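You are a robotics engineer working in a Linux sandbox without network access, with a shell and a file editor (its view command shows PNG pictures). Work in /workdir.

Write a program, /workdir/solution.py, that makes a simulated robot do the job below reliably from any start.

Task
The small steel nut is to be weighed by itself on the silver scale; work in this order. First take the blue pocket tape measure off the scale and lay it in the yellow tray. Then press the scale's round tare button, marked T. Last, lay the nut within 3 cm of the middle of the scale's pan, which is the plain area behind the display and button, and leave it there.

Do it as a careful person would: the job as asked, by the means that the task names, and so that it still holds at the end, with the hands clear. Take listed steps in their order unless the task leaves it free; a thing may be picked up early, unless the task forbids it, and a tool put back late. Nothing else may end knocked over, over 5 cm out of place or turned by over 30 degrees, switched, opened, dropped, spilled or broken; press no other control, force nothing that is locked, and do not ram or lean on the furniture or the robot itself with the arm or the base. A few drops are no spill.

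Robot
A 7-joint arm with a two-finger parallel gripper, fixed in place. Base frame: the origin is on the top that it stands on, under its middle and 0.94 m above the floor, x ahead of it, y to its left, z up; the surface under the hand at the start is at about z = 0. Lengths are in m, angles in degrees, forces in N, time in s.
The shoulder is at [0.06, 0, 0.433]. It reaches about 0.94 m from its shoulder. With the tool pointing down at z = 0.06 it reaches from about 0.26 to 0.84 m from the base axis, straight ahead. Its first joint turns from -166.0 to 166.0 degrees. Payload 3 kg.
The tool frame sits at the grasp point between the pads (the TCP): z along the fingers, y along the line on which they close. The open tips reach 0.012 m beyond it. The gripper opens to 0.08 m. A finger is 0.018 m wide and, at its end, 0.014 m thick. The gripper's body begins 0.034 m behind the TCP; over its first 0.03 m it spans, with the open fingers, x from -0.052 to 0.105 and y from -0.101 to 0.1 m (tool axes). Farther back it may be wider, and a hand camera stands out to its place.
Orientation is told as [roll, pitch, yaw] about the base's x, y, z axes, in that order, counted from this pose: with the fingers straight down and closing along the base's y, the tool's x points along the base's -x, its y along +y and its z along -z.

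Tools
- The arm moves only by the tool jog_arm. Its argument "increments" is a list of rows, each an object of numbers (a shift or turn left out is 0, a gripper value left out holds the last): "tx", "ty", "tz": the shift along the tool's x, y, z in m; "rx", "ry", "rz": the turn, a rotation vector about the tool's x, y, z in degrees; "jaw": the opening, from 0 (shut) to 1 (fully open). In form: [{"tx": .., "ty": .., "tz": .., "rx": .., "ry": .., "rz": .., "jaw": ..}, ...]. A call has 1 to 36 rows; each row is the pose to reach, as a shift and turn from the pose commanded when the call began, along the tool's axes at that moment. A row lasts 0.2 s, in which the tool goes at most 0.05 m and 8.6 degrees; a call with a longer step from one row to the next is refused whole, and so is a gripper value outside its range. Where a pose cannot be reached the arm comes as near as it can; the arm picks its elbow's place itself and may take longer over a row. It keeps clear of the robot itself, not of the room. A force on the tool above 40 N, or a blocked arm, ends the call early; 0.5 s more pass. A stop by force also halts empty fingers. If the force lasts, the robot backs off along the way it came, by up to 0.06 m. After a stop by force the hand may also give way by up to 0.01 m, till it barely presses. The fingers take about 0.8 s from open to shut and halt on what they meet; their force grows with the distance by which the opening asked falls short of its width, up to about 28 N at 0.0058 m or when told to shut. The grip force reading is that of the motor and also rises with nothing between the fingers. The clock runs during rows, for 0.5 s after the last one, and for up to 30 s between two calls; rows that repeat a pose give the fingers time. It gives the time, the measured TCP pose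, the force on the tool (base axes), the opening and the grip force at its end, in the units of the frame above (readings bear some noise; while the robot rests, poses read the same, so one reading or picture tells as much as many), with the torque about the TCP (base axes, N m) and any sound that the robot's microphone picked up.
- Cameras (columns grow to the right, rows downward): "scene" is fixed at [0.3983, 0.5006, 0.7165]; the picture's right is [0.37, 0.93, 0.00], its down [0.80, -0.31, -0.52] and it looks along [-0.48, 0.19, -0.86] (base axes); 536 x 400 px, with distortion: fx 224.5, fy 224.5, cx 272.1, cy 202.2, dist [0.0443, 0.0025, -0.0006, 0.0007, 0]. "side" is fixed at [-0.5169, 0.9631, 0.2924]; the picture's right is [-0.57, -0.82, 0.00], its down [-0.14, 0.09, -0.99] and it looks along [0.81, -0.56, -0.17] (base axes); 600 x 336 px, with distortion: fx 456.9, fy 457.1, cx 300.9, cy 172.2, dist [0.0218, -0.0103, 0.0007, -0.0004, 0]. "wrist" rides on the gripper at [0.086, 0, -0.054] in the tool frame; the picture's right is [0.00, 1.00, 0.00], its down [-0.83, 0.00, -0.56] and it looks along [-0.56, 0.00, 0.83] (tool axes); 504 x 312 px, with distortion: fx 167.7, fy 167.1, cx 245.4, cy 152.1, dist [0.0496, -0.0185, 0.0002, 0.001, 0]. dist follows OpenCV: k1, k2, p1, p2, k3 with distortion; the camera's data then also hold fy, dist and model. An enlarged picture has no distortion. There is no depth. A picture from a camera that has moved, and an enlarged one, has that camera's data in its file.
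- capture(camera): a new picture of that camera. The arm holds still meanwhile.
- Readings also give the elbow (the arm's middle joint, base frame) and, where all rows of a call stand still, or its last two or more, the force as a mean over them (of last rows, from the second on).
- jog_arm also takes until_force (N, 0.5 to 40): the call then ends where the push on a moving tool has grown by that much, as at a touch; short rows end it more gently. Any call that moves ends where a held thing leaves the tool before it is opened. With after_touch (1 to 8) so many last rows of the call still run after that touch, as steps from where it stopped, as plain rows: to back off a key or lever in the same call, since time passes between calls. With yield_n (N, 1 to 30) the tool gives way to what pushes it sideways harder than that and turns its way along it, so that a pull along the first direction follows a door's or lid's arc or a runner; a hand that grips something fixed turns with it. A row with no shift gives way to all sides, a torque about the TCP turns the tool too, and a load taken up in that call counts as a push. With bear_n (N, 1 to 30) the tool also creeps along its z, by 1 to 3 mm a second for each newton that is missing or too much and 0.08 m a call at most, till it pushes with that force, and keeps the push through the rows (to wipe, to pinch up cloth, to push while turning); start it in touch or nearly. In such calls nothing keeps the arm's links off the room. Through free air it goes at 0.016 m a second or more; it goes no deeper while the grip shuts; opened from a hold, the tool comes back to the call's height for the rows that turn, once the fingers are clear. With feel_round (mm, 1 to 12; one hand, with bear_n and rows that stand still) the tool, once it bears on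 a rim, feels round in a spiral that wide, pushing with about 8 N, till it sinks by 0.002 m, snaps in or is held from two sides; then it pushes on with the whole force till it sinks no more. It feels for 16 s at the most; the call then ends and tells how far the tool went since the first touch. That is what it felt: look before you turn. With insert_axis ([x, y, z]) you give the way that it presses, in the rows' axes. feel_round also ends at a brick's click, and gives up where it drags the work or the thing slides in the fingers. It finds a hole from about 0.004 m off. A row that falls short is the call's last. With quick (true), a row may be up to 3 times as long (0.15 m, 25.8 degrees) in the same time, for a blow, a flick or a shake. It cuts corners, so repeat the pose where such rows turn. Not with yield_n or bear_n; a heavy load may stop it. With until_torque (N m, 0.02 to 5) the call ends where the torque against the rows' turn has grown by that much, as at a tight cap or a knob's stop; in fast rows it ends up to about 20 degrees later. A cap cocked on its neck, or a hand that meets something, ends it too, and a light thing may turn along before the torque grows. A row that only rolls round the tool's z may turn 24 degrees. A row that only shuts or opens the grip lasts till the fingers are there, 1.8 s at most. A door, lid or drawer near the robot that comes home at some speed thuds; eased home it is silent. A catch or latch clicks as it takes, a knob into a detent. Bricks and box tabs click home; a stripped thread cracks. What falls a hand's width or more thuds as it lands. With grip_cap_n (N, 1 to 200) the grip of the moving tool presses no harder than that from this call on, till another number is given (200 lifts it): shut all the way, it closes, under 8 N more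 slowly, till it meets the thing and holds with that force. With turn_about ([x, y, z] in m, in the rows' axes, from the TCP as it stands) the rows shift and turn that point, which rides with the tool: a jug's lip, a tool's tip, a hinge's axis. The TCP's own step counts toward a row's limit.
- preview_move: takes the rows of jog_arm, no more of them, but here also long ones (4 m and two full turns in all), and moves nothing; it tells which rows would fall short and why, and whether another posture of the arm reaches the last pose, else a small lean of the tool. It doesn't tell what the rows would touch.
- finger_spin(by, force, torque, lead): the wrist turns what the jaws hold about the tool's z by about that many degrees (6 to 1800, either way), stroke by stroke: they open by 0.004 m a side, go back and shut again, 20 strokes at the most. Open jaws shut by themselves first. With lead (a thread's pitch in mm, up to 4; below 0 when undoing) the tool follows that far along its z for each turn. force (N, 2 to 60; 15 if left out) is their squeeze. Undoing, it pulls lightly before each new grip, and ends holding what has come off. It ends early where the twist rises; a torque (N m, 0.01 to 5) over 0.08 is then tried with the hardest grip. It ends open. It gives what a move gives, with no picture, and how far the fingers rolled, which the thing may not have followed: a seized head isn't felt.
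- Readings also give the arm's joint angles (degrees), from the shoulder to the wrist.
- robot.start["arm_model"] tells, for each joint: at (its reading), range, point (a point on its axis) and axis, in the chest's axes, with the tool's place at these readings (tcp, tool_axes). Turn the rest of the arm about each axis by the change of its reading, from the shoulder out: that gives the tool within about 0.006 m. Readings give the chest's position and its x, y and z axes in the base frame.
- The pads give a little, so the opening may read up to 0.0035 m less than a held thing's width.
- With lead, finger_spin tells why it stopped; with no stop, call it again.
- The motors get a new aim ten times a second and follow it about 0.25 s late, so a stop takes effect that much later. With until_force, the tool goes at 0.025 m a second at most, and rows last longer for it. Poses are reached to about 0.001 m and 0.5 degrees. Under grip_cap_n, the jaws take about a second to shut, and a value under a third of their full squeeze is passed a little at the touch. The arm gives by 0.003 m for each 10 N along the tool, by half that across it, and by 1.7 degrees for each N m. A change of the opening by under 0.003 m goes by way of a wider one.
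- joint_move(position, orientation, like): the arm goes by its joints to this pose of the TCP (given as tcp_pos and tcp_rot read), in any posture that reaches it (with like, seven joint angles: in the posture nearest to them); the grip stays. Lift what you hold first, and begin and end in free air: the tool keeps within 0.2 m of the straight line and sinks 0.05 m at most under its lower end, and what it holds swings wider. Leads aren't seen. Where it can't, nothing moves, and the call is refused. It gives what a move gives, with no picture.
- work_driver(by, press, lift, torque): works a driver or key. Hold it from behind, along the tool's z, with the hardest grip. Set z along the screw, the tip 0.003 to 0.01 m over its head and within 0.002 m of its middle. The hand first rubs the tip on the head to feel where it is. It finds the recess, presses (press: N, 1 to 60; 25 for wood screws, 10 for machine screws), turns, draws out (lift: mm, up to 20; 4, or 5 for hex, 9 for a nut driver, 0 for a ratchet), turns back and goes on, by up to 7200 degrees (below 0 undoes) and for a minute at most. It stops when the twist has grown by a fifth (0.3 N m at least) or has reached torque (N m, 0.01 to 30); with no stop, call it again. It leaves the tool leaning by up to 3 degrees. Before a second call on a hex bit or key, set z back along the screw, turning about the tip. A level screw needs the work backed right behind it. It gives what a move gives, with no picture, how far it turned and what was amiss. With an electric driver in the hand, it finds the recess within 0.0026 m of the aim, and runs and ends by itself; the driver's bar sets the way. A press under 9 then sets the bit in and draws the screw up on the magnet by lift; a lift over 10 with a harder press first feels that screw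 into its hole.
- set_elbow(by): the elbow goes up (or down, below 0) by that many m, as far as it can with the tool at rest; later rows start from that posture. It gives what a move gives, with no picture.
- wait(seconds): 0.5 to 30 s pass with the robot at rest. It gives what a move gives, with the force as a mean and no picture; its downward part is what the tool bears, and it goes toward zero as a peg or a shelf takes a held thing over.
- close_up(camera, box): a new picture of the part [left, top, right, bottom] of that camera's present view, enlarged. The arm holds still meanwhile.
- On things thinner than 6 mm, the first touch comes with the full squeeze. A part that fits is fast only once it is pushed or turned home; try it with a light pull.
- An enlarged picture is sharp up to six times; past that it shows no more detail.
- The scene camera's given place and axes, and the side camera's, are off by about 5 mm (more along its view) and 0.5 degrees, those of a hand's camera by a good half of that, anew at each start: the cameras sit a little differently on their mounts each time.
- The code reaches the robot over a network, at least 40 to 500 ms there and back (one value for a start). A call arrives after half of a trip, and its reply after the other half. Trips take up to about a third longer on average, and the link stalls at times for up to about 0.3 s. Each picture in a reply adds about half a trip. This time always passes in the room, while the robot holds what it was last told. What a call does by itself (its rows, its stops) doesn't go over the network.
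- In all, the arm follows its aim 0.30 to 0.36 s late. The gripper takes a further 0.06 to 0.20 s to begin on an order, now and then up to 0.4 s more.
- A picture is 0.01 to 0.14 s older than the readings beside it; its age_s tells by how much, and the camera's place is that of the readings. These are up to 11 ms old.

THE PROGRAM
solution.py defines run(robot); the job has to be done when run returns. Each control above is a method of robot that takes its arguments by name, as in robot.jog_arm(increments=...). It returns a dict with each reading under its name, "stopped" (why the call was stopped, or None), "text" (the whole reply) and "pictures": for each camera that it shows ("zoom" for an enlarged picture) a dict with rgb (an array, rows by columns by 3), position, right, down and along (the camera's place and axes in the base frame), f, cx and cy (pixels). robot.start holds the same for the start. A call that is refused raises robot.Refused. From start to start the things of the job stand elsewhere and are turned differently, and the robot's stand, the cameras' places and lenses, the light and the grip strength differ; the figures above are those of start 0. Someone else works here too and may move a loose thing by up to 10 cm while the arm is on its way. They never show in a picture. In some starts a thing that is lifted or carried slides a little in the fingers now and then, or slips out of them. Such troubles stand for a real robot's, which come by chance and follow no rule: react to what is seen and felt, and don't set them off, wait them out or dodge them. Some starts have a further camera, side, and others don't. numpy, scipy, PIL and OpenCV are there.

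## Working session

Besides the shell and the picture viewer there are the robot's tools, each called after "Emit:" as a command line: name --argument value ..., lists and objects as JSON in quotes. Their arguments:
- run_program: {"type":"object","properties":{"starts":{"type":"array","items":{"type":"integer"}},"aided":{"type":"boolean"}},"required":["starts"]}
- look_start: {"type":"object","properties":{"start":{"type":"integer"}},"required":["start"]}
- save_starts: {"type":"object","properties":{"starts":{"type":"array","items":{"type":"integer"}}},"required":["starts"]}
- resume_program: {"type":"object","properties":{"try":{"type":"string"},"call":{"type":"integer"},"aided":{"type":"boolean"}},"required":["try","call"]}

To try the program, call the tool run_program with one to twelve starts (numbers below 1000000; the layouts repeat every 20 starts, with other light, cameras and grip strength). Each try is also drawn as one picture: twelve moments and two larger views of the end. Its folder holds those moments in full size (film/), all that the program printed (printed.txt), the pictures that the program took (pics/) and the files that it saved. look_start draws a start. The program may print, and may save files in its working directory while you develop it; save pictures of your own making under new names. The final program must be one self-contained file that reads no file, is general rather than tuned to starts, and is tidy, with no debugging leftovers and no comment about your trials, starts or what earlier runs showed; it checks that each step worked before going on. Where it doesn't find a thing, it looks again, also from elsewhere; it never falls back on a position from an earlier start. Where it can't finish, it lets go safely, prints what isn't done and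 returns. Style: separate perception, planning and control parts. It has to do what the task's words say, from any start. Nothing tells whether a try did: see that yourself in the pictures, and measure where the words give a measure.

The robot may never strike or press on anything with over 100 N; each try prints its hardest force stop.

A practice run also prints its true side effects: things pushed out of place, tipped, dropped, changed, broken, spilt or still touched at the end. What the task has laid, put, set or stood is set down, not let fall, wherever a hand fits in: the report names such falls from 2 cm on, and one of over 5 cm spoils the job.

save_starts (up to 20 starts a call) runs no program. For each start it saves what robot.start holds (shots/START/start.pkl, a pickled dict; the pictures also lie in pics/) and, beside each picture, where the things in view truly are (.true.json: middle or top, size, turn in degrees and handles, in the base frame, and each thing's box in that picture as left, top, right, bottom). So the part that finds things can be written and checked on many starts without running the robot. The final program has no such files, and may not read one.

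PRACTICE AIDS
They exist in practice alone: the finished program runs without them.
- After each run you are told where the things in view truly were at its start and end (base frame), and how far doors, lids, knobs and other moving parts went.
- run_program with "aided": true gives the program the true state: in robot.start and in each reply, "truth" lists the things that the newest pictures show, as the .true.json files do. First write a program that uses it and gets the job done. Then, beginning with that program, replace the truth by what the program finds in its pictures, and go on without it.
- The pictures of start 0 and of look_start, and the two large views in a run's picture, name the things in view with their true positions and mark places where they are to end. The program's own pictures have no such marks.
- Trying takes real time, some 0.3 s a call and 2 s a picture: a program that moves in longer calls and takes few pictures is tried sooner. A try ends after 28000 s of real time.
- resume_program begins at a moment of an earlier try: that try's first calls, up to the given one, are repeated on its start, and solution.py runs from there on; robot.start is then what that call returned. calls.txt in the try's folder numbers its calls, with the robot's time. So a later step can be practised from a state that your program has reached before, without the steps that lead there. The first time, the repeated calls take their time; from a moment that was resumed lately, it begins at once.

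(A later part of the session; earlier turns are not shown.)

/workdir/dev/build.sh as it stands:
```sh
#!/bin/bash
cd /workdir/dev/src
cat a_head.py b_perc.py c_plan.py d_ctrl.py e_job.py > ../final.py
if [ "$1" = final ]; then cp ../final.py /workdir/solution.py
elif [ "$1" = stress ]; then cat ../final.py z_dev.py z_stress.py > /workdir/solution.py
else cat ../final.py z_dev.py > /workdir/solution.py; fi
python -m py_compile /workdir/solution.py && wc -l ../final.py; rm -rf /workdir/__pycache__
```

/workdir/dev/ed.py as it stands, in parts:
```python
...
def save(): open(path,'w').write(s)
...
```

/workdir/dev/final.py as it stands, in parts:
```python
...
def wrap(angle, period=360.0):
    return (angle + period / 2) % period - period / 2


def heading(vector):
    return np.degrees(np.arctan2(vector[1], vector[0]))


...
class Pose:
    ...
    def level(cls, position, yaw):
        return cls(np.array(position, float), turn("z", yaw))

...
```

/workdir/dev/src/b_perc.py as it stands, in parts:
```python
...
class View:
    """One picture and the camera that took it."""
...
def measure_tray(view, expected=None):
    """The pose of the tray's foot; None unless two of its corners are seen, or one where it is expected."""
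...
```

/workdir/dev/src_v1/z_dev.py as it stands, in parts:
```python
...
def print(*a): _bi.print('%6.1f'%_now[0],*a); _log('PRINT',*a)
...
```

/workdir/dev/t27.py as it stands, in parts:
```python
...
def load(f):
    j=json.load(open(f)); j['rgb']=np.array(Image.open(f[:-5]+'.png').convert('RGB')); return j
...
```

```bash
cd /workdir && dev/build.sh final && cp solution.py dev/final_v2.py && md5sum solution.py && grep -nE 'truth|open\(|pickle|DBG' solution.py; python3 -m pyflakes solution.py 2>/dev/null; diff dev/final_v1.py solution.py | head -130
```

```text
1347 ../final.py
02ec947b92ea351f89c31797bd0e2376  solution.py
384,386c384,385
< def measure_tape(view, near, floors):
<     """The pose of the tape measure's case, x along its plain sides; None if it is not there."""
<     cases = case_outlines(view, near)
---
> def labelled_tape(view, near):
>     """The pose of a tape measure that shows its label, as far off as its size tells; or None."""
388c387
<     for case in cases:
---
>     for case in case_outlines(view, near):
391,392c390,395
<     if misfit < 1.5:
<         pose = along_lettering(view, pose)
---
>     return along_lettering(view, pose) if misfit < 1.5 else None
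> 
> 
> def measure_tape(view, near, floors):
>     """The pose of the tape measure's case, x along its plain sides; None if it is not there."""
>     if pose := labelled_tape(view, near):
396a400
>     cases = case_outlines(view, near)
522,526c526,532
< def mount_error(hand_axes, places):
<     """The level shift of the hand camera, in the tool frame, with which looks from several sides agree on
<     one place; also the largest disagreement that is left."""
<     lhs = np.vstack([np.c_[-axes[:2, :2], np.eye(2)] for axes in hand_axes])
<     rhs = np.concatenate([place[:2] for place in places])
---
> def mount_error(hands, views, tapes, floor):
>     """The shift of the hand camera, in the tool frame, with which looks from several sides show the tape measure
>     at one place and lying on its floor; also the largest disagreement that is left. The hands point straight down."""
>     labels = [tape.to_base(UP * TAPE_SIZE / 2) for tape in tapes]
>     height = np.mean(labels, 0)[2]
>     lhs = np.vstack([np.c_[-pose.axes[:2, :2], np.eye(2)] for pose in hands])
>     rhs = np.concatenate([view.on_plane(view.project(label), height)[:2] for view, label in zip(views, labels)])
528c534
<     return at_height(solution, 0.0), float(np.abs(lhs @ solution - rhs).max())
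---
>     return at_height(solution, height - floor - TAPE_SIZE[2]), float(np.abs(lhs @ solution - rhs).max())
1075c1081
<         """Find the error of the hand camera's mount: seen from three sides, the tape must lie at one place."""
---
>         """Find the error of the hand camera's mount by looking at the tape measure from three sides."""
1077,1084c1083,1092
<             facing = azimuth(self.locate(TAPE).position)
<             looks = [(self.arm.pose.axes, self.seen[TAPE])]
<             for side in (40, -40):
<                 self.hover(TAPE, facing + side)
<                 looks.append((self.arm.pose.axes, self.measure(TAPE, "wrist", self.place_of(TAPE))))
<             if all(tape for _, tape in looks):
<                 error, spread = mount_error([axes for axes, _ in looks], [tape.position for _, tape in looks])
<                 if spread < 0.001 and np.linalg.norm(error) < 0.012:
---
>             place = self.locate(TAPE).position
>             hands, views = [], []
>             for side in (40, -40, 0):
>                 self.hover(TAPE, azimuth(place) + side)
>                 hands.append(self.arm.pose)
>                 views.append(self.cameras.look_closely("wrist", place, CLOSE_UP_SPAN[TAPE]))
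>             tapes = [labelled_tape(view, place) for view in views]
>             if all(tape and tape.tilt < 7 for tape in tapes):
>                 error, spread = mount_error(hands, views, tapes, self.floor_under(place))
>                 if spread < 0.001 and np.linalg.norm(error) < 0.014:
1086d1093
<                     self.seen[TAPE] = self.seen[TAPE].shifted(self.arm.pose.axes @ error)
1097c1104
<         self.tried = []  # the poses worked in since the last grip that held
---
>         self.tried = []  # the poses tried since the last grip that held
1246,1247c1253,1254
<         placing = self.first_feasible(tape_placings(self.hold, self.scout.seen[TRAY], start),
<                                       lambda end: carry_route(start, end, height), "reach into the tray")
---
>         placings = untried_first(tape_placings(self.hold, self.scout.seen[TRAY], start), self.tried)
>         placing = self.first_feasible(placings, lambda end: carry_route(start, end, height), "reach into the tray")
1264c1271
<         """Set the held tape measure down, once a look from above shows the tray where it was."""
---
>         """Set the held tape measure down, once a look from above, from one side or another, confirms the tray."""
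1270a1278
>                 self.tried.append(placing)
```

Emit:
run_program --starts '[2000,2001,2002,2003,2004,2005,2006,2007,2008,2009]' --aided false

```text
start 2000: the program ran to its end; ended at 165 s after 110 calls; force stops 0; side effects: none; picture: runs/029_start2000/film.png
truly, at the start (base frame, m): pocket tape measure middle [0.335, 0.679, 0.034], turned -135.0 degrees; yellow to test tray top [0.045, 0.46, 0.002], turned -53.0 degrees; parts scale tare button middle [0.225, 0.715, 0.019], slid to -0.0 (shut 0.0, open 0.002); nut middle [0.163, 0.658, 0.004], turned -135.0 degrees; parts scale pan top [0.338, 0.68, 0.018], turned -135.0 degrees; paper towel roll middle [0.375, 0.239, 0.105], turned -135.0 degrees; long cardboard box middle [0.541, 0.173, 0.068], turned -143.0 degrees; laptop lead middle [0.558, 0.357, 0.005]; work glove middle [0.343, 0.465, 0.011]; laptop power supply middle [0.255, 0.057, 0.014], turned -135.0 degrees; right monitor screen middle [0.705, 0.128, 0.402], turned to 2.9 degrees (shut -4.0, open 14.0); right monitor middle [0.72, 0.109, 0.172], turned -142.0 degrees; pack of surface wipes middle [0.279, -0.11, 0.027], turned -131.0 degrees
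truly, at the end (base frame, m): pocket tape measure middle [0.04, 0.456, 0.02], turned -135.0 degrees; yellow to test tray top [0.045, 0.46, 0.002], turned -53.0 degrees; parts scale tare button middle [0.225, 0.715, 0.019], slid to -0.0 (shut 0.0, open 0.002); nut middle [0.337, 0.681, 0.022], turned -112.0 degrees; parts scale pan top [0.338, 0.68, 0.018], turned -135.0 degrees; yellow tray middle [0.045, 0.46, 0.018], turned -53.0 degrees; work glove middle [0.343, 0.465, 0.011]; paper towel roll middle [0.375, 0.239, 0.105], turned -135.0 degrees; parts scale middle [0.325, 0.693, 0.009], turned -135.0 degrees
truly, parts that move: parts scale tare button slides from 0 (shut) to 2 (open) mm: -0 at the start, -0 to 2 on the way, -0 at the end; right monitor screen turns from -4 (shut) to 14 (open) degrees: 2.9 at the start, 2.9 to 2.9 on the way, 2.9 at the end; laptop lid turns from 0 (shut) to 125 (open) degrees: 96 at the start, 96 to 96 on the way, 96 at the end
Done: the tape measure is in the tray, the scale is tared, and the nut lies on its pan.

start 2001: the program ran to its end; ended at 139 s after 118 calls; force stops 0; side effects: none; picture: runs/029_start2001/film.png
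truly, at the start (base frame, m): pocket tape measure middle [0.441, 0.643, 0.034], turned -135.0 degrees; yellow to test tray top [0.19, 0.259, 0.002], turned -171.0 degrees; parts scale tare button middle [0.331, 0.68, 0.019], slid to -0.0 (shut 0.0, open 0.002); nut middle [0.269, 0.622, 0.004], turned -135.0 degrees; parts scale pan top [0.444, 0.645, 0.018], turned -135.0 degrees; paper towel roll middle [0.481, 0.204, 0.105], turned -135.0 degrees; work glove middle [0.449, 0.43, 0.011]; yellow tray middle [0.19, 0.259, 0.018], turned -171.0 degrees; parts scale middle [0.431, 0.658, 0.009], turned -135.0 degrees; laptop lead middle [0.664, 0.321, 0.005]; pull-out desk tray middle [0.432, 0.572, -0.099], slid to 0.0 (shut 0.0, open 0.25); laptop power supply middle [0.361, 0.021, 0.014], turned -135.0 degrees
truly, at the end (base frame, m): pocket tape measure middle [0.212, 0.262, 0.02], turned 4.0 degrees; yellow to test tray top [0.189, 0.259, 0.002], turned -171.0 degrees; parts scale tare button middle [0.331, 0.68, 0.019], slid to -0.0 (shut 0.0, open 0.002); nut middle [0.444, 0.64, 0.022], turned -121.0 degrees; parts scale pan top [0.444, 0.645, 0.018], turned -135.0 degrees; yellow tray middle [0.189, 0.259, 0.018], turned -171.0 degrees; paper towel roll middle [0.481, 0.204, 0.105], turned -135.0 degrees; laptop power supply middle [0.361, 0.021, 0.014], turned -135.0 degrees; work glove middle [0.449, 0.43, 0.011]
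truly, parts that move: parts scale tare button slides from 0 (shut) to 2 (open) mm: -0 at the start, -0 to 2 on the way, -0 at the end; pull-out desk tray slides from 0 (shut) to 250 (open) mm: 0 at the start, 0 to 0 on the way, 0 at the end; laptop lid turns from 0 (shut) to 125 (open) degrees: 96 at the start, 96 to 96 on the way, 96 at the end
Done: the tape measure is in the tray, the scale is tared, and the nut lies on its pan.

start 2002: the program ran to its end; ended at 221 s after 125 calls; force stops 0; side effects: none; picture: runs/029_start2002/film.png
truly, at the start (base frame, m): pocket tape measure middle [0.441, 0.643, 0.034], turned -135.0 degrees; yellow to test tray top [0.156, 0.556, 0.002], turned 130.0 degrees; parts scale tare button middle [0.331, 0.68, 0.019], slid to -0.0 (shut 0.0, open 0.002); nut middle [0.269, 0.622, 0.004], turned -135.0 degrees; parts scale pan top [0.444, 0.645, 0.018], turned -135.0 degrees; yellow tray middle [0.156, 0.556, 0.018], turned 130.0 degrees; work glove middle [0.449, 0.43, 0.011]
truly, at the end (base frame, m): pocket tape measure middle [0.153, 0.552, 0.02], turned -135.0 degrees; yellow to test tray top [0.156, 0.557, 0.002], turned 130.0 degrees; parts scale tare button middle [0.331, 0.68, 0.019], slid to -0.0 (shut 0.0, open 0.002); nut middle [0.443, 0.647, 0.022], turned -121.0 degrees; parts scale pan top [0.444, 0.645, 0.018], turned -135.0 degrees; yellow tray middle [0.156, 0.557, 0.018], turned 130.0 degrees; parts scale middle [0.431, 0.658, 0.009], turned -135.0 degrees; work glove middle [0.449, 0.43, 0.011]; pull-out desk tray middle [0.432, 0.572, -0.099], slid to 0.0 (shut 0.0, open 0.25)
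truly, parts that move: parts scale tare button slides from 0 (shut) to 2 (open) mm: -0 at the start, -0 to 2 on the way, -0 at the end; pull-out desk tray slides from 0 (shut) to 250 (open) mm: 0 at the start, 0 to 0 on the way, 0 at the end; laptop lid turns from 0 (shut) to 125 (open) degrees: 96 at the start, 96 to 96 on the way, 96 at the end
Trying again to lay the nut on the middle of the pan: the nut slipped out of the fingers.
Done: the tape measure is in the tray, the scale is tared, and the nut lies on its pan.

start 2003: the program ran to its end; ended at 146 s after 100 calls; force stops 0; side effects: none; picture: runs/029_start2003/film.png
truly, at the start (base frame, m): pocket tape measure middle [0.406, 0.608, 0.034], turned -135.0 degrees; yellow to test tray top [0.159, 0.292, 0.002], turned 79.0 degrees; parts scale tare button middle [0.296, 0.644, 0.019], slid to -0.0 (shut 0.0, open 0.002); nut middle [0.233, 0.587, 0.004], turned -135.0 degrees; parts scale pan top [0.409, 0.61, 0.018], turned -135.0 degrees; yellow tray middle [0.159, 0.292, 0.018], turned 79.0 degrees; work glove middle [0.414, 0.395, 0.011]; parts scale middle [0.396, 0.622, 0.009], turned -135.0 degrees; paper towel roll middle [0.445, 0.169, 0.105], turned -135.0 degrees
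truly, at the end (base frame, m): pocket tape measure middle [0.155, 0.291, 0.02], turned -155.0 degrees; yellow to test tray top [0.159, 0.292, 0.002], turned 79.0 degrees; parts scale tare button middle [0.296, 0.644, 0.019], slid to -0.0 (shut 0.0, open 0.002); nut middle [0.411, 0.61, 0.022], turned -120.0 degrees; parts scale pan top [0.409, 0.61, 0.018], turned -135.0 degrees; yellow tray middle [0.159, 0.292, 0.018], turned 79.0 degrees; paper towel roll middle [0.445, 0.169, 0.105], turned -135.0 degrees; work glove middle [0.414, 0.395, 0.011]; parts scale middle [0.396, 0.622, 0.009], turned -135.0 degrees
truly, parts that move: parts scale tare button slides from 0 (shut) to 2 (open) mm: -0 at the start, -0 to 2 on the way, -0 at the end; pull-out desk tray slides from 0 (shut) to 250 (open) mm: 0 at the start, 0 to 0 on the way, 0 at the end; laptop lid turns from 0 (shut) to 125 (open) degrees: 96 at the start, 96 to 96 on the way, 96 at the end
Done: the tape measure is in the tray, the scale is tared, and the nut lies on its pan.

start 2004: the program ran to its end; ended at 151 s after 100 calls; force stops 0; side effects: none; picture: runs/029_start2004/film.png
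truly, at the start (base frame, m): pocket tape measure middle [0.406, 0.608, 0.034], turned -135.0 degrees; yellow to test tray top [0.035, 0.397, 0.002], turned 98.0 degrees; parts scale tare button middle [0.296, 0.644, 0.019], slid to -0.0 (shut 0.0, open 0.002); nut middle [0.233, 0.587, 0.004], turned -135.0 degrees; parts scale pan top [0.409, 0.61, 0.018], turned -135.0 degrees; yellow tray middle [0.035, 0.397, 0.018], turned 98.0 degrees
truly, at the end (base frame, m): pocket tape measure middle [0.03, 0.393, 0.02], turned -135.0 degrees; yellow to test tray top [0.035, 0.397, 0.002], turned 98.0 degrees; parts scale tare button middle [0.296, 0.644, 0.019], slid to -0.0 (shut 0.0, open 0.002); nut middle [0.408, 0.612, 0.022], turned -120.0 degrees; parts scale pan top [0.409, 0.61, 0.018], turned -135.0 degrees; yellow tray middle [0.035, 0.397, 0.018], turned 98.0 degrees; work glove middle [0.414, 0.395, 0.011]
truly, parts that move: parts scale tare button slides from 0 (shut) to 2 (open) mm: -0 at the start, -0 to 2 on the way, -0 at the end; pull-out desk tray slides from 0 (shut) to 250 (open) mm: 0 at the start, 0 to 0 on the way, 0 at the end; laptop lid turns from 0 (shut) to 125 (open) degrees: 96 at the start, 96 to 96 on the way, 96 at the end
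Done: the tape measure is in the tray, the scale is tared, and the nut lies on its pan.

start 2005: the program ran to its end; ended at 163 s after 118 calls; force stops 0; side effects: none; picture: runs/029_start2005/film.png
truly, at the start (base frame, m): pocket tape measure middle [0.406, 0.608, 0.034], turned -135.0 degrees; yellow to test tray top [0.107, 0.419, 0.002], turned -23.0 degrees; parts scale tare button middle [0.296, 0.644, 0.019], slid to -0.0 (shut 0.0, open 0.002); nut middle [0.233, 0.587, 0.004], turned -135.0 degrees; parts scale pan top [0.409, 0.61, 0.018], turned -135.0 degrees; paper towel roll middle [0.445, 0.169, 0.105], turned -135.0 degrees; long cardboard box middle [0.612, 0.103, 0.068], turned -143.0 degrees; work glove middle [0.414, 0.395, 0.011]; laptop lead middle [0.628, 0.286, 0.005]; laptop power supply middle [0.325, -0.014, 0.014], turned -135.0 degrees; right monitor screen middle [0.776, 0.057, 0.402], turned to 2.9 degrees (shut -4.0, open 14.0); right monitor middle [0.79, 0.038, 0.172], turned -142.0 degrees
truly, at the end (base frame, m): pocket tape measure middle [0.106, 0.416, 0.02], turned -135.0 degrees; yellow to test tray top [0.107, 0.419, 0.002], turned -23.0 degrees; parts scale tare button middle [0.296, 0.644, 0.019], slid to -0.0 (shut 0.0, open 0.002); nut middle [0.409, 0.61, 0.022], turned -120.0 degrees; parts scale pan top [0.409, 0.61, 0.018], turned -135.0 degrees; yellow tray middle [0.107, 0.419, 0.018], turned -23.0 degrees; work glove middle [0.414, 0.395, 0.011]; parts scale middle [0.396, 0.622, 0.009], turned -135.0 degrees; paper towel roll middle [0.445, 0.169, 0.105], turned -135.0 degrees
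truly, parts that move: parts scale tare button slides from 0 (shut) to 2 (open) mm: -0 at the start, -0 to 2 on the way, -0 at the end; right monitor screen turns from -4 (shut) to 14 (open) degrees: 2.9 at the start, 2.9 to 2.9 on the way, 2.9 at the end; laptop lid turns from 0 (shut) to 125 (open) degrees: 96 at the start, 96 to 96 on the way, 96 at the end
Trying again to lay the nut on the middle of the pan: the nut slipped out of the fingers.
Done: the tape measure is in the tray, the scale is tared, and the nut lies on its pan.

start 2006: the program ran to its end; ended at 153 s after 103 calls; force stops 0; side effects: none; picture: runs/029_start2006/film.png
truly, at the start (base frame, m): pocket tape measure middle [0.405, 0.679, 0.034], turned -135.0 degrees; yellow to test tray top [0.036, 0.459, 0.002], turned -21.0 degrees; parts scale tare button middle [0.296, 0.715, 0.019], slid to -0.0 (shut 0.0, open 0.002); nut middle [0.233, 0.658, 0.004], turned -135.0 degrees; parts scale pan top [0.408, 0.68, 0.018], turned -135.0 degrees; yellow tray middle [0.036, 0.459, 0.018], turned -21.0 degrees
truly, at the end (base frame, m): pocket tape measure middle [0.031, 0.455, 0.02], turned -135.0 degrees; yellow to test tray top [0.036, 0.459, 0.002], turned -21.0 degrees; parts scale tare button middle [0.296, 0.715, 0.019], slid to -0.0 (shut 0.0, open 0.002); nut middle [0.406, 0.681, 0.022], turned -117.0 degrees; parts scale pan top [0.408, 0.68, 0.018], turned -135.0 degrees; yellow tray middle [0.036, 0.459, 0.018], turned -21.0 degrees; work glove middle [0.414, 0.465, 0.011]
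truly, parts that move: parts scale tare button slides from 0 (shut) to 2 (open) mm: -0 at the start, -0 to 2 on the way, -0 at the end; pull-out desk tray slides from 0 (shut) to 250 (open) mm: 0 at the start, 0 to 0 on the way, 0 at the end; laptop lid turns from 0 (shut) to 125 (open) degrees: 96 at the start, 96 to 96 on the way, 96 at the end
Done: the tape measure is in the tray, the scale is tared, and the nut lies on its pan.

start 2007: the program ran to its end; ended at 169 s after 98 calls; force stops 0; side effects: none; picture: runs/029_start2007/film.png
truly, at the start (base frame, m): pocket tape measure middle [0.335, 0.608, 0.034], turned -135.0 degrees; yellow to test tray top [-0.006, 0.352, 0.002], turned -34.0 degrees; parts scale tare button middle [0.225, 0.644, 0.019], slid to -0.0 (shut 0.0, open 0.002); nut middle [0.163, 0.587, 0.004], turned -135.0 degrees; parts scale pan top [0.338, 0.61, 0.018], turned -135.0 degrees; paper towel roll middle [0.375, 0.169, 0.105], turned -135.0 degrees; work glove middle [0.343, 0.395, 0.011]; yellow tray middle [-0.006, 0.352, 0.018], turned -34.0 degrees; parts scale middle [0.325, 0.622, 0.009], turned -135.0 degrees; laptop lead middle [0.558, 0.286, 0.005]; long cardboard box middle [0.541, 0.103, 0.068], turned -143.0 degrees
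truly, at the end (base frame, m): pocket tape measure middle [-0.011, 0.35, 0.02], turned -136.0 degrees; yellow to test tray top [-0.006, 0.352, 0.002], turned -34.0 degrees; parts scale tare button middle [0.225, 0.644, 0.019], slid to -0.0 (shut 0.0, open 0.002); nut middle [0.339, 0.609, 0.022], turned -175.0 degrees; parts scale pan top [0.338, 0.61, 0.018], turned -135.0 degrees; yellow tray middle [-0.006, 0.352, 0.018], turned -34.0 degrees; work glove middle [0.343, 0.395, 0.011]; paper towel roll middle [0.375, 0.169, 0.105], turned -135.0 degrees
truly, parts that move: parts scale tare button slides from 0 (shut) to 2 (open) mm: -0 at the start, -0 to 2 on the way, -0 at the end; laptop lid turns from 0 (shut) to 125 (open) degrees: 96 at the start, 96 to 96 on the way, 96 at the end
Done: the tape measure is in the tray, the scale is tared, and the nut lies on its pan.

start 2008: the program ran to its end; ended at 153 s after 123 calls; force stops 0; side effects: none; picture: runs/029_start2008/film.png
truly, at the start (base frame, m): pocket tape measure middle [0.37, 0.714, 0.034], turned -135.0 degrees; yellow to test tray top [0.163, 0.348, 0.002], turned -114.0 degrees; parts scale tare button middle [0.261, 0.75, 0.019], slid to -0.0 (shut 0.0, open 0.002); nut middle [0.198, 0.693, 0.004], turned -135.0 degrees; parts scale pan top [0.373, 0.716, 0.018], turned -135.0 degrees
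truly, at the end (base frame, m): pocket tape measure middle [0.155, 0.345, 0.02], turned -133.0 degrees; yellow to test tray top [0.163, 0.348, 0.002], turned -114.0 degrees; parts scale tare button middle [0.261, 0.75, 0.019], slid to -0.0 (shut 0.0, open 0.002); nut middle [0.368, 0.708, 0.022], turned -174.0 degrees; parts scale pan top [0.373, 0.716, 0.018], turned -135.0 degrees; yellow tray middle [0.163, 0.348, 0.018], turned -114.0 degrees; paper towel roll middle [0.41, 0.275, 0.105], turned -135.0 degrees; work glove middle [0.378, 0.501, 0.011]; laptop power supply middle [0.29, 0.092, 0.014], turned -135.0 degrees
truly, parts that move: parts scale tare button slides from 0 (shut) to 2 (open) mm: -0 at the start, -0 to 2 on the way, -0 at the end; pull-out desk tray slides from 0 (shut) to 250 (open) mm: 0 at the start, 0 to 0 on the way, 0 at the end; laptop lid turns from 0 (shut) to 125 (open) degrees: 96 at the start, 96 to 96 on the way, 96 at the end
Trying again to lay the tape measure in the tray: the tape measure slipped out of the fingers.
Done: the tape measure is in the tray, the scale is tared, and the nut lies on its pan.

start 2009: the program ran to its end; ended at 129 s after 98 calls; force stops 0; side effects: none; picture: runs/029_start2009/film.png
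truly, at the start (base frame, m): pocket tape measure middle [0.405, 0.679, 0.034], turned -135.0 degrees; yellow to test tray top [0.115, 0.482, 0.002], turned 160.0 degrees; parts scale tare button middle [0.296, 0.715, 0.019], slid to -0.0 (shut 0.0, open 0.002); nut middle [0.233, 0.658, 0.004], turned -135.0 degrees; parts scale pan top [0.408, 0.68, 0.018], turned -135.0 degrees; paper towel roll middle [0.445, 0.24, 0.105], turned -135.0 degrees; right monitor screen middle [0.776, 0.128, 0.402], turned to 2.9 degrees (shut -4.0, open 14.0); long cardboard box middle [0.612, 0.173, 0.068], turned -143.0 degrees; laptop lead middle [0.628, 0.357, 0.005]; right monitor middle [0.79, 0.109, 0.172], turned -142.0 degrees; laptop power supply middle [0.325, 0.057, 0.014], turned -135.0 degrees; work glove middle [0.414, 0.465, 0.011]
truly, at the end (base frame, m): pocket tape measure middle [0.112, 0.478, 0.02], turned -135.0 degrees; yellow to test tray top [0.115, 0.482, 0.002], turned 160.0 degrees; parts scale tare button middle [0.296, 0.715, 0.019], slid to -0.0 (shut 0.0, open 0.002); nut middle [0.409, 0.678, 0.022], turned -118.0 degrees; parts scale pan top [0.408, 0.68, 0.018], turned -135.0 degrees; yellow tray middle [0.115, 0.482, 0.018], turned 160.0 degrees; work glove middle [0.414, 0.465, 0.011]; parts scale middle [0.396, 0.693, 0.009], turned -135.0 degrees; paper towel roll middle [0.445, 0.24, 0.105], turned -135.0 degrees
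truly, parts that move: parts scale tare button slides from 0 (shut) to 2 (open) mm: -0 at the start, -0 to 2 on the way, -0 at the end; right monitor screen turns from -4 (shut) to 14 (open) degrees: 2.9 at the start, 2.9 to 2.9 on the way, 2.9 at the end; laptop lid turns from 0 (shut) to 125 (open) degrees: 96 at the start, 96 to 96 on the way, 96 at the end
Done: the tape measure is in the tray, the scale is tared, and the nut lies on its pan.
```

View /workdir/runs/029_start2001/film.png

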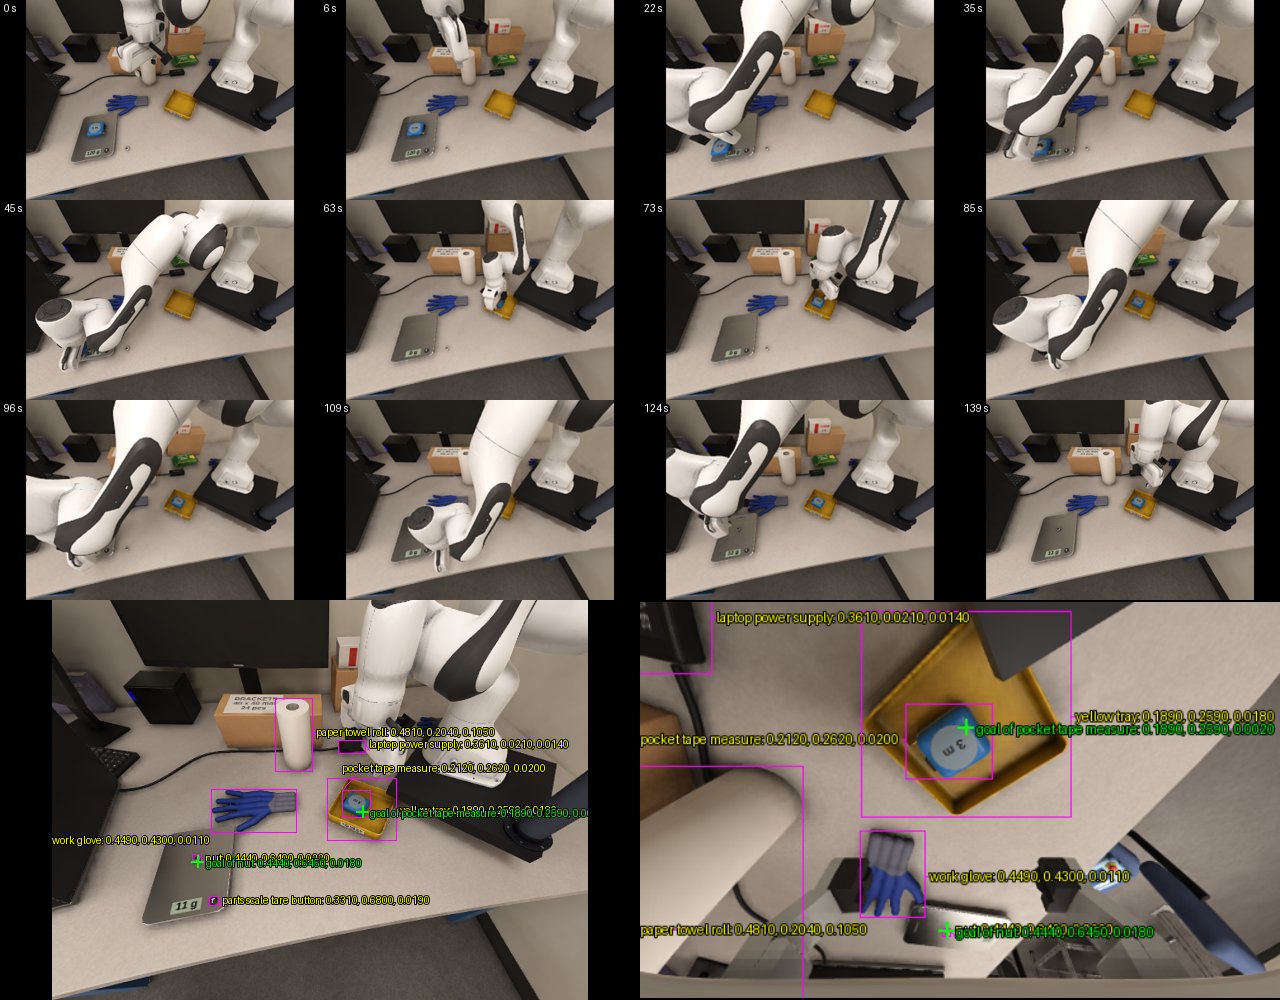

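```bash
cd /workdir && tr '\n' ';' < runs/029_start2001/calls.txt; echo; python3 - <<'EOF'
import sys, json, numpy as np, glob, os
from PIL import Image
sys.path.insert(0,'/workdir/dev')
from final_v2 import *
np.set_printoptions(precision=1,suppress=True,linewidth=220)
true=Pose.level([0.19,0.259,0],-171)
ims=[]
for f in sorted(glob.glob('runs/029_start2001/pics/*_wrist.json')+glob.glob('runs/029_start2001/pics/*_scene.json')):
    j=json.load(open(f)); j['rgb']=np.array(Image.open(f[:-5]+'.png').convert('RGB')); v=View(j)
    r=measure_tray(v,true)
    print(os.path.basename(f), v.origin*1000, round(heading(v.axes[2])), r and ((r.position-true.position)*1000, round(wrap(r.yaw-true.yaw,90),1)))
    if 'wrist' in f and v.origin[2]<0.13: ims.append(j['rgb'])
ims+= [ims[0]*0]*(-len(ims)%3)
Image.fromarray(np.vstack([np.hstack(ims[i:i+3]) for i in range(0,len(ims),3)])).save('dev/v/t28.png')
EOF
```

```text
1 0.1 s capture;2 0.5 s close_up;3 2.7 s jog_arm;4 4.9 s joint_move;5 5.8 s jog_arm;6 5.8 s capture;7 6.2 s close_up;8 7.6 s jog_arm;9 7.7 s capture;10 7.9 s close_up;11 8.1 s close_up;12 9.6 s jog_arm;13 9.6 s capture;14 10.3 s close_up;15 10.8 s close_up;16 14.8 s jog_arm;17 14.9 s close_up;18 15.7 s capture;19 16.1 s close_up;20 18.6 s jog_arm;21 18.7 s close_up;22 21.6 s jog_arm;23 21.7 s close_up;24 25.4 s jog_arm;25 25.5 s close_up;26 28.2 s jog_arm;27 28.3 s close_up;28 29.6 s jog_arm;29 30.9 s jog_arm;30 31.0 s close_up;31 31.4 s capture;32 31.6 s preview_move;33 31.7 s preview_move;34 31.8 s preview_move;35 31.9 s preview_move;36 31.9 s preview_move;37 32.0 s preview_move;38 32.1 s preview_move;39 32.2 s preview_move;40 32.3 s preview_move;41 32.4 s preview_move;42 32.4 s preview_move;43 32.5 s preview_move;44 32.6 s preview_move;45 32.7 s preview_move;46 32.8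 s preview_move;47 32.8 s preview_move;48 32.9 s preview_move;49 33.0 s preview_move;50 35.1 s jog_arm;51 35.2 s close_up;52 37.9 s jog_arm;53 38.0 s close_up;54 43.1 s jog_arm;55 45.1 s jog_arm;56 45.2 s capture;57 45.6 s preview_move;58 45.7 s capture;59 53.5 s jog_arm;60 53.6 s capture;61 53.8 s preview_move;62 57.9 s jog_arm;63 58.0 s capture;64 63.4 s jog_arm;65 64.7 s jog_arm;66 67.0 s jog_arm;67 68.2 s jog_arm;68 72.8 s jog_arm;69 72.9 s close_up;70 74.4 s jog_arm;71 74.5 s close_up;72 74.8 s capture;73 78.8 s jog_arm;74 78.9 s close_up;75 79.1 s preview_move;76 80.4 s jog_arm;77 80.7 s close_up;78 83.3 s jog_arm;79 83.4 s close_up;80 85.3 s jog_arm;81 87.8 s jog_arm;82 90.5 s jog_arm;83 92.7 s jog_arm;84 94.2 s jog_arm;85 95.5 s jog_arm;86 95.5 s close_up;87 95.7 s close_up;88 96.7 s jog_arm;89 98.8 s jog_arm;90 98.8 s close_up;91 99.0 s preview_move;92 101.3 s jog_arm;93 101.4 s close_up;94 103.7 s jog_arm;95 103.7 s close_up;96 105.3 s jog_arm;97 109.3 s jog_arm;98 110.6 s jog_arm;99 111.9 s jog_arm;100 112.0 s preview_move;101 116.7 s jog_arm;102 116.8 s capture;103 120.4 s jog_arm;104 121.5 s jog_arm;105 123.6 s jog_arm;106 124.9 s jog_arm;107 126.2 s jog_arm;108 126.3 s close_up;109 128.5 s jog_arm;110 128.6 s close_up;111 129.7 s jog_arm;112 133.6 s jog_arm;113 133.6 s close_up;114 133.9 s capture;115 134.9 s jog_arm;116 136.2 s jog_arm;117 137.1 s jog_arm;118 139.0 s jog_arm;
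000_scene.json [ 51.3 648.2 556.7] -54 (array([ 4. , -0.9,  0. ]), np.float64(0.6))
000_wrist.json [240.2 374.6 340.6] 0 (array([ 3.3, -0.5,  0. ]), np.float64(0.1))
001_scene.json [ 51.3 648.2 556.7] -54 (array([ 4.1, -0.8,  0. ]), np.float64(0.7))
007_wrist.json [273.9 354.  414.9] 59 None
010_wrist.json [274.4 353.8 413.5] 59 None
014_wrist.json [274.7 354.6 414.5] 59 None
020_wrist.json [407.  576.1 176.7] 59 None
035_wrist.json [368.7 610.5 176.9] 64 None
062_scene.json [ 51.3 648.2 556.7] -54 (array([ 3.9, -1.2,  0. ]), np.float64(0.7))
064_wrist.json [357.9 657.6  64.7] 45 None
067_wrist.json [375.3 417.4  90.7] -175 None
070_wrist.json [306.4 271.3  91.7] -175 (array([ 4.5, -3.2,  0. ]), np.float64(0.5))
081_wrist.json [169.5 185.1 176.5] 60 (array([ 1.1, -2.3,  0. ]), np.float64(0.0))
118_wrist.json [400.7 564.2 102.3] 59 None
132_wrist.json [169.2 185.5 176.4] 60 (array([ 1. , -2.4,  0. ]), np.float64(0.1))
```

Emit:
run_program --starts '[2010,2011,2012,2013,2014,2015,2016,2017,2018,2019]' --aided false

```text
start 2010: the program ran to its end; ended at 147 s after 101 calls; force stops 0; side effects: none; picture: runs/030_start2010/film.png
truly, at the start (base frame, m): pocket tape measure middle [0.406, 0.608, 0.034], turned -135.0 degrees; yellow to test tray top [0.019, 0.366, 0.002], turned -153.0 degrees; parts scale tare button middle [0.296, 0.644, 0.019], slid to -0.0 (shut 0.0, open 0.002); nut middle [0.233, 0.587, 0.004], turned -135.0 degrees; parts scale pan top [0.409, 0.61, 0.018], turned -135.0 degrees; work glove middle [0.414, 0.395, 0.011]; parts scale middle [0.396, 0.622, 0.009], turned -135.0 degrees; paper towel roll middle [0.445, 0.169, 0.105], turned -135.0 degrees; pull-out desk tray middle [0.397, 0.537, -0.099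], slid to 0.0 (shut 0.0, open 0.25); yellow tray middle [0.019, 0.366, 0.018], turned -153.0 degrees; laptop lead middle [0.628, 0.286, 0.005]
truly, at the end (base frame, m): pocket tape measure middle [0.013, 0.362, 0.02], turned -135.0 degrees; yellow to test tray top [0.019, 0.366, 0.002], turned -153.0 degrees; parts scale tare button middle [0.296, 0.644, 0.019], slid to -0.0 (shut 0.0, open 0.002); nut middle [0.406, 0.608, 0.022], turned -120.0 degrees; parts scale pan top [0.409, 0.61, 0.018], turned -135.0 degrees; yellow tray middle [0.019, 0.366, 0.018], turned -153.0 degrees; work glove middle [0.414, 0.395, 0.011]
truly, parts that move: parts scale tare button slides from 0 (shut) to 2 (open) mm: -0 at the start, -0 to 2 on the way, -0 at the end; pull-out desk tray slides from 0 (shut) to 250 (open) mm: 0 at the start, 0 to 0 on the way, 0 at the end; laptop lid turns from 0 (shut) to 125 (open) degrees: 96 at the start, 96 to 96 on the way, 96 at the end
Done: the tape measure is in the tray, the scale is tared, and the nut lies on its pan.

start 2011: the program ran to its end; ended at 165 s after 107 calls; force stops 0; side effects: none; picture: runs/030_start2011/film.png
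truly, at the start (base frame, m): pocket tape measure middle [0.717, 0.193, 0.034], turned 180.0 degrees; yellow to test tray top [0.214, 0.297, 0.002], turned -26.0 degrees; parts scale tare button middle [0.665, 0.296, 0.019], slid to -0.0 (shut 0.0, open 0.002); nut middle [0.58, 0.3, 0.004], turned 180.0 degrees; parts scale pan top [0.72, 0.192, 0.018], turned 180.0 degrees; work glove middle [0.572, 0.036, 0.011]; parts scale middle [0.72, 0.21, 0.009], turned 180.0 degrees; paper towel roll middle [0.434, -0.146, 0.105], turned 180.0 degrees; yellow tray middle [0.214, 0.297, 0.018], turned -26.0 degrees
truly, at the end (base frame, m): pocket tape measure middle [0.208, 0.3, 0.02], turned -180.0 degrees; yellow to test tray top [0.214, 0.297, 0.002], turned -26.0 degrees; parts scale tare button middle [0.665, 0.296, 0.019], slid to -0.0 (shut 0.0, open 0.002); nut middle [0.716, 0.194, 0.022], turned -164.0 degrees; parts scale pan top [0.72, 0.192, 0.018], turned 180.0 degrees; yellow tray middle [0.214, 0.297, 0.018], turned -26.0 degrees
truly, parts that move: parts scale tare button slides from 0 (shut) to 2 (open) mm: -0 at the start, -0 to 2 on the way, -0 at the end; laptop lid turns from 0 (shut) to 125 (open) degrees: 96 at the start, 96 to 96 on the way, 96 at the end
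Done: the tape measure is in the tray, the scale is tared, and the nut lies on its pan.

start 2012: the program ran to its end; ended at 148 s after 117 calls; force stops 0; side effects: none; picture: runs/030_start2012/film.png
truly, at the start (base frame, m): pocket tape measure middle [0.405, 0.608, 0.034], turned -135.0 degrees; yellow to test tray top [0.073, 0.349, 0.002], turned 161.0 degrees; parts scale tare button middle [0.296, 0.644, 0.019], slid to -0.0 (shut 0.0, open 0.002); nut middle [0.233, 0.587, 0.004], turned -135.0 degrees; parts scale pan top [0.408, 0.61, 0.018], turned -135.0 degrees; paper towel roll middle [0.445, 0.169, 0.105], turned -135.0 degrees; long cardboard box middle [0.612, 0.103, 0.068], turned -143.0 degrees; laptop lead middle [0.628, 0.286, 0.005]; work glove middle [0.414, 0.395, 0.011]; right monitor screen middle [0.776, 0.057, 0.402], turned to 2.9 degrees (shut -4.0, open 14.0); right monitor middle [0.79, 0.038, 0.172], turned -142.0 degrees; laptop power supply middle [0.325, -0.014, 0.014], turned -135.0 degrees
truly, at the end (base frame, m): pocket tape measure middle [0.068, 0.346, 0.02], turned -135.0 degrees; yellow to test tray top [0.073, 0.349, 0.002], turned 161.0 degrees; parts scale tare button middle [0.296, 0.644, 0.019], slid to -0.0 (shut 0.0, open 0.002); nut middle [0.405, 0.607, 0.022], turned -119.0 degrees; parts scale pan top [0.408, 0.61, 0.018], turned -135.0 degrees; yellow tray middle [0.073, 0.349, 0.018], turned 161.0 degrees; work glove middle [0.414, 0.395, 0.011]; paper towel roll middle [0.445, 0.169, 0.105], turned -135.0 degrees
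truly, parts that move: parts scale tare button slides from 0 (shut) to 2 (open) mm: -0 at the start, -0 to 2 on the way, -0 at the end; right monitor screen turns from -4 (shut) to 14 (open) degrees: 2.9 at the start, 2.9 to 2.9 on the way, 2.9 at the end; laptop lid turns from 0 (shut) to 125 (open) degrees: 96 at the start, 96 to 96 on the way, 96 at the end
Done: the tape measure is in the tray, the scale is tared, and the nut lies on its pan.

start 2013: the program ran to its end; ended at 128 s after 95 calls; force stops 1, the hardest at 40 N; side effects: none; picture: runs/030_start2013/film.png
truly, at the start (base frame, m): pocket tape measure middle [0.37, 0.643, 0.034], turned -135.0 degrees; yellow to test tray top [0.014, 0.354, 0.002], turned 0.0 degrees; parts scale tare button middle [0.261, 0.68, 0.019], slid to -0.0 (shut 0.0, open 0.002); nut middle [0.198, 0.622, 0.004], turned -135.0 degrees; parts scale pan top [0.373, 0.645, 0.018], turned -135.0 degrees; paper towel roll middle [0.41, 0.204, 0.105], turned -135.0 degrees; long cardboard box middle [0.576, 0.138, 0.068], turned -143.0 degrees; laptop lead middle [0.593, 0.321, 0.005]; work glove middle [0.378, 0.43, 0.011]; right monitor screen middle [0.74, 0.093, 0.402], turned to 2.9 degrees (shut -4.0, open 14.0); laptop power supply middle [0.29, 0.021, 0.014], turned -135.0 degrees; right monitor middle [0.755, 0.073, 0.172], turned -142.0 degrees
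truly, at the end (base frame, m): pocket tape measure middle [0.01, 0.351, 0.02], turned -135.0 degrees; yellow to test tray top [0.014, 0.354, 0.002], turned -1.0 degrees; parts scale tare button middle [0.261, 0.68, 0.019], slid to -0.0 (shut 0.0, open 0.002); nut middle [0.377, 0.646, 0.022], turned -177.0 degrees; parts scale pan top [0.373, 0.645, 0.018], turned -135.0 degrees; yellow tray middle [0.014, 0.354, 0.018], turned -1.0 degrees; work glove middle [0.378, 0.43, 0.011]; paper towel roll middle [0.41, 0.204, 0.105], turned -135.0 degrees
truly, parts that move: parts scale tare button slides from 0 (shut) to 2 (open) mm: -0 at the start, -0 to 2 on the way, -0 at the end; right monitor screen turns from -4 (shut) to 14 (open) degrees: 2.9 at the start, 2.9 to 2.9 on the way, 2.9 at the end; laptop lid turns from 0 (shut) to 125 (open) degrees: 96 at the start, 96 to 96 on the way, 96 at the end
Done: the tape measure is in the tray, the scale is tared, and the nut lies on its pan.

start 2014: the program ran to its end; ended at 177 s after 105 calls; force stops 0; side effects: none; picture: runs/030_start2014/film.png
truly, at the start (base frame, m): pocket tape measure middle [0.667, 0.193, 0.034], turned 180.0 degrees; yellow to test tray top [0.179, 0.277, 0.002], turned -73.0 degrees; parts scale tare button middle [0.615, 0.296, 0.019], slid to -0.0 (shut 0.0, open 0.002); nut middle [0.53, 0.3, 0.004], turned 180.0 degrees; parts scale pan top [0.67, 0.192, 0.018], turned 180.0 degrees; yellow tray middle [0.179, 0.277, 0.018], turned -73.0 degrees
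truly, at the end (base frame, m): pocket tape measure middle [0.175, 0.276, 0.02], turned -180.0 degrees; yellow to test tray top [0.179, 0.277, 0.002], turned -73.0 degrees; parts scale tare button middle [0.615, 0.296, 0.019], slid to -0.0 (shut 0.0, open 0.002); nut middle [0.674, 0.189, 0.022], turned 137.0 degrees; parts scale pan top [0.67, 0.192, 0.018], turned 180.0 degrees; yellow tray middle [0.179, 0.277, 0.018], turned -73.0 degrees
truly, parts that move: parts scale tare button slides from 0 (shut) to 2 (open) mm: -0 at the start, -0 to 2 on the way, -0 at the end; pull-out desk tray slides from 0 (shut) to 250 (open) mm: 0 at the start, 0 to 0 on the way, 0 at the end; laptop lid turns from 0 (shut) to 125 (open) degrees: 96 at the start, 96 to 96 on the way, 96 at the end
Done: the tape measure is in the tray, the scale is tared, and the nut lies on its pan.

start 2015: the program ran to its end; ended at 152 s after 107 calls; force stops 0; side effects: none; picture: runs/030_start2015/film.png
truly, at the start (base frame, m): pocket tape measure middle [0.37, 0.573, 0.034], turned -135.0 degrees; yellow to test tray top [0.081, 0.465, 0.002], turned -63.0 degrees; parts scale tare button middle [0.261, 0.609, 0.019], slid to -0.0 (shut 0.0, open 0.002); nut middle [0.198, 0.552, 0.004], turned -135.0 degrees; parts scale pan top [0.373, 0.574, 0.018], turned -135.0 degrees; yellow tray middle [0.081, 0.465, 0.018], turned -63.0 degrees; work glove middle [0.378, 0.359, 0.011]; parts scale middle [0.36, 0.587, 0.009], turned -135.0 degrees
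truly, at the end (base frame, m): pocket tape measure middle [0.079, 0.459, 0.02], turned -135.0 degrees; yellow to test tray top [0.081, 0.465, 0.002], turned -63.0 degrees; parts scale tare button middle [0.261, 0.609, 0.019], slid to -0.0 (shut 0.0, open 0.002); nut middle [0.374, 0.571, 0.022], turned -119.0 degrees; parts scale pan top [0.373, 0.574, 0.018], turned -135.0 degrees; yellow tray middle [0.081, 0.465, 0.018], turned -63.0 degrees; parts scale middle [0.36, 0.587, 0.009], turned -135.0 degrees; work glove middle [0.378, 0.359, 0.011]
truly, parts that move: parts scale tare button slides from 0 (shut) to 2 (open) mm: -0 at the start, -0 to 2 on the way, -0 at the end; laptop lid turns from 0 (shut) to 125 (open) degrees: 96 at the start, 96 to 96 on the way, 96 at the end
Done: the tape measure is in the tray, the scale is tared, and the nut lies on its pan.

start 2016: the program ran to its end; ended at 146 s after 110 calls; force stops 0; side effects: none; picture: runs/030_start2016/film.png
truly, at the start (base frame, m): pocket tape measure middle [0.37, 0.643, 0.034], turned -135.0 degrees; yellow to test tray top [0.012, 0.38, 0.002], turned 36.0 degrees; parts scale tare button middle [0.261, 0.68, 0.019], slid to -0.0 (shut 0.0, open 0.002); nut middle [0.198, 0.622, 0.004], turned -135.0 degrees; parts scale pan top [0.373, 0.645, 0.018], turned -135.0 degrees; paper towel roll middle [0.41, 0.204, 0.105], turned -135.0 degrees; work glove middle [0.378, 0.43, 0.011]; long cardboard box middle [0.576, 0.138, 0.068], turned -143.0 degrees; yellow tray middle [0.012, 0.38, 0.018], turned 36.0 degrees; laptop lead middle [0.593, 0.322, 0.005]; laptop power supply middle [0.29, 0.021, 0.014], turned -135.0 degrees
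truly, at the end (base frame, m): pocket tape measure middle [0.007, 0.376, 0.02], turned -135.0 degrees; yellow to test tray top [0.012, 0.38, 0.002], turned 36.0 degrees; parts scale tare button middle [0.261, 0.68, 0.019], slid to -0.0 (shut 0.0, open 0.002); nut middle [0.373, 0.644, 0.022], turned -176.0 degrees; parts scale pan top [0.373, 0.645, 0.018], turned -135.0 degrees; yellow tray middle [0.012, 0.38, 0.018], turned 36.0 degrees; work glove middle [0.378, 0.43, 0.011]; paper towel roll middle [0.41, 0.204, 0.105], turned -135.0 degrees
truly, parts that move: parts scale tare button slides from 0 (shut) to 2 (open) mm: -0 at the start, -0 to 2 on the way, -0 at the end; pull-out desk tray slides from 0 (shut) to 250 (open) mm: 0 at the start, 0 to 0 on the way, 0 at the end; laptop lid turns from 0 (shut) to 125 (open) degrees: 96 at the start, 96 to 96 on the way, 96 at the end
Done: the tape measure is in the tray, the scale is tared, and the nut lies on its pan.

start 2017: the program ran to its end; ended at 147 s after 94 calls; force stops 0; side effects: none; picture: runs/030_start2017/film.png
truly, at the start (base frame, m): pocket tape measure middle [0.37, 0.643, 0.034], turned -135.0 degrees; yellow to test tray top [0.13, 0.338, 0.002], turned 55.0 degrees; parts scale tare button middle [0.261, 0.68, 0.019], slid to -0.0 (shut 0.0, open 0.002); nut middle [0.198, 0.622, 0.004], turned -135.0 degrees; parts scale pan top [0.373, 0.645, 0.018], turned -135.0 degrees; paper towel roll middle [0.41, 0.204, 0.105], turned -135.0 degrees; long cardboard box middle [0.576, 0.138, 0.068], turned -143.0 degrees; right monitor screen middle [0.74, 0.093, 0.402], turned to 2.9 degrees (shut -4.0, open 14.0); laptop lead middle [0.593, 0.321, 0.005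]; work glove middle [0.378, 0.43, 0.011]; right monitor middle [0.755, 0.073, 0.172], turned -142.0 degrees; laptop power supply middle [0.29, 0.021, 0.014], turned -135.0 degrees
truly, at the end (base frame, m): pocket tape measure middle [0.125, 0.335, 0.02], turned -135.0 degrees; yellow to test tray top [0.13, 0.338, 0.002], turned 55.0 degrees; parts scale tare button middle [0.261, 0.68, 0.019], slid to -0.0 (shut 0.0, open 0.002); nut middle [0.377, 0.646, 0.022], turned -176.0 degrees; parts scale pan top [0.373, 0.645, 0.018], turned -135.0 degrees; yellow tray middle [0.13, 0.338, 0.018], turned 55.0 degrees; work glove middle [0.378, 0.43, 0.011]; paper towel roll middle [0.41, 0.204, 0.105], turned -135.0 degrees; laptop power supply middle [0.29, 0.021, 0.014], turned -135.0 degrees; parts scale middle [0.36, 0.658, 0.009], turned -135.0 degrees
truly, parts that move: parts scale tare button slides from 0 (shut) to 2 (open) mm: -0 at the start, -0 to 2 on the way, -0 at the end; right monitor screen turns from -4 (shut) to 14 (open) degrees: 2.9 at the start, 2.9 to 2.9 on the way, 2.9 at the end; laptop lid turns from 0 (shut) to 125 (open) degrees: 96 at the start, 96 to 96 on the way, 96 at the end
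Done: the tape measure is in the tray, the scale is tared, and the nut lies on its pan.

start 2018: the program ran to its end; ended at 124 s after 94 calls; force stops 0; side effects: none; picture: runs/030_start2018/film.png
truly, at the start (base frame, m): pocket tape measure middle [0.37, 0.714, 0.034], turned -135.0 degrees; yellow to test tray top [0.076, 0.572, 0.002], turned 99.0 degrees; parts scale tare button middle [0.261, 0.75, 0.019], slid to -0.0 (shut 0.0, open 0.002); nut middle [0.198, 0.693, 0.004], turned -135.0 degrees; parts scale pan top [0.373, 0.716, 0.018], turned -135.0 degrees; yellow tray middle [0.076, 0.572, 0.018], turned 99.0 degrees
truly, at the end (base frame, m): pocket tape measure middle [0.071, 0.57, 0.02], turned -135.0 degrees; yellow to test tray top [0.075, 0.572, 0.002], turned 99.0 degrees; parts scale tare button middle [0.261, 0.75, 0.019], slid to -0.0 (shut 0.0, open 0.002); nut middle [0.369, 0.713, 0.022], turned -173.0 degrees; parts scale pan top [0.373, 0.716, 0.018], turned -135.0 degrees; yellow tray middle [0.075, 0.572, 0.018], turned 99.0 degrees; work glove middle [0.378, 0.501, 0.011]; parts scale middle [0.36, 0.729, 0.009], turned -135.0 degrees; pull-out desk tray middle [0.361, 0.643, -0.099], slid to 0.0 (shut 0.0, open 0.25)
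truly, parts that move: parts scale tare button slides from 0 (shut) to 2 (open) mm: -0 at the start, -0 to 2 on the way, -0 at the end; pull-out desk tray slides from 0 (shut) to 250 (open) mm: 0 at the start, 0 to 0 on the way, 0 at the end; laptop lid turns from 0 (shut) to 125 (open) degrees: 96 at the start, 96 to 96 on the way, 96 at the end
Done: the tape measure is in the tray, the scale is tared, and the nut lies on its pan.

start 2019: the program ran to its end; ended at 150 s after 99 calls; force stops 0; side effects: none; picture: runs/030_start2019/film.png
truly, at the start (base frame, m): pocket tape measure middle [0.717, 0.193, 0.034], turned 180.0 degrees; yellow to test tray top [0.318, 0.289, 0.002], turned 11.0 degrees; parts scale tare button middle [0.665, 0.296, 0.019], slid to -0.0 (shut 0.0, open 0.002); nut middle [0.58, 0.3, 0.004], turned 180.0 degrees; parts scale pan top [0.72, 0.192, 0.018], turned 180.0 degrees; work glove middle [0.572, 0.036, 0.011]; yellow tray middle [0.318, 0.289, 0.018], turned 11.0 degrees; paper towel roll middle [0.434, -0.146, 0.105], turned 180.0 degrees; parts scale middle [0.72, 0.21, 0.009], turned 180.0 degrees; laptop lead middle [0.646, -0.192, 0.005]
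truly, at the end (base frame, m): pocket tape measure middle [0.312, 0.292, 0.02], turned -180.0 degrees; yellow to test tray top [0.318, 0.289, 0.002], turned 11.0 degrees; parts scale tare button middle [0.665, 0.296, 0.019], slid to -0.0 (shut 0.0, open 0.002); nut middle [0.719, 0.193, 0.022], turned -163.0 degrees; parts scale pan top [0.72, 0.192, 0.018], turned 180.0 degrees; yellow tray middle [0.318, 0.289, 0.018], turned 11.0 degrees; work glove middle [0.572, 0.036, 0.011]
truly, parts that move: parts scale tare button slides from 0 (shut) to 2 (open) mm: -0 at the start, -0 to 2 on the way, -0 at the end; laptop lid turns from 0 (shut) to 125 (open) degrees: 96 at the start, 96 to 96 on the way, 96 at the end
Done: the tape measure is in the tray, the scale is tared, and the nut lies on its pan.
```

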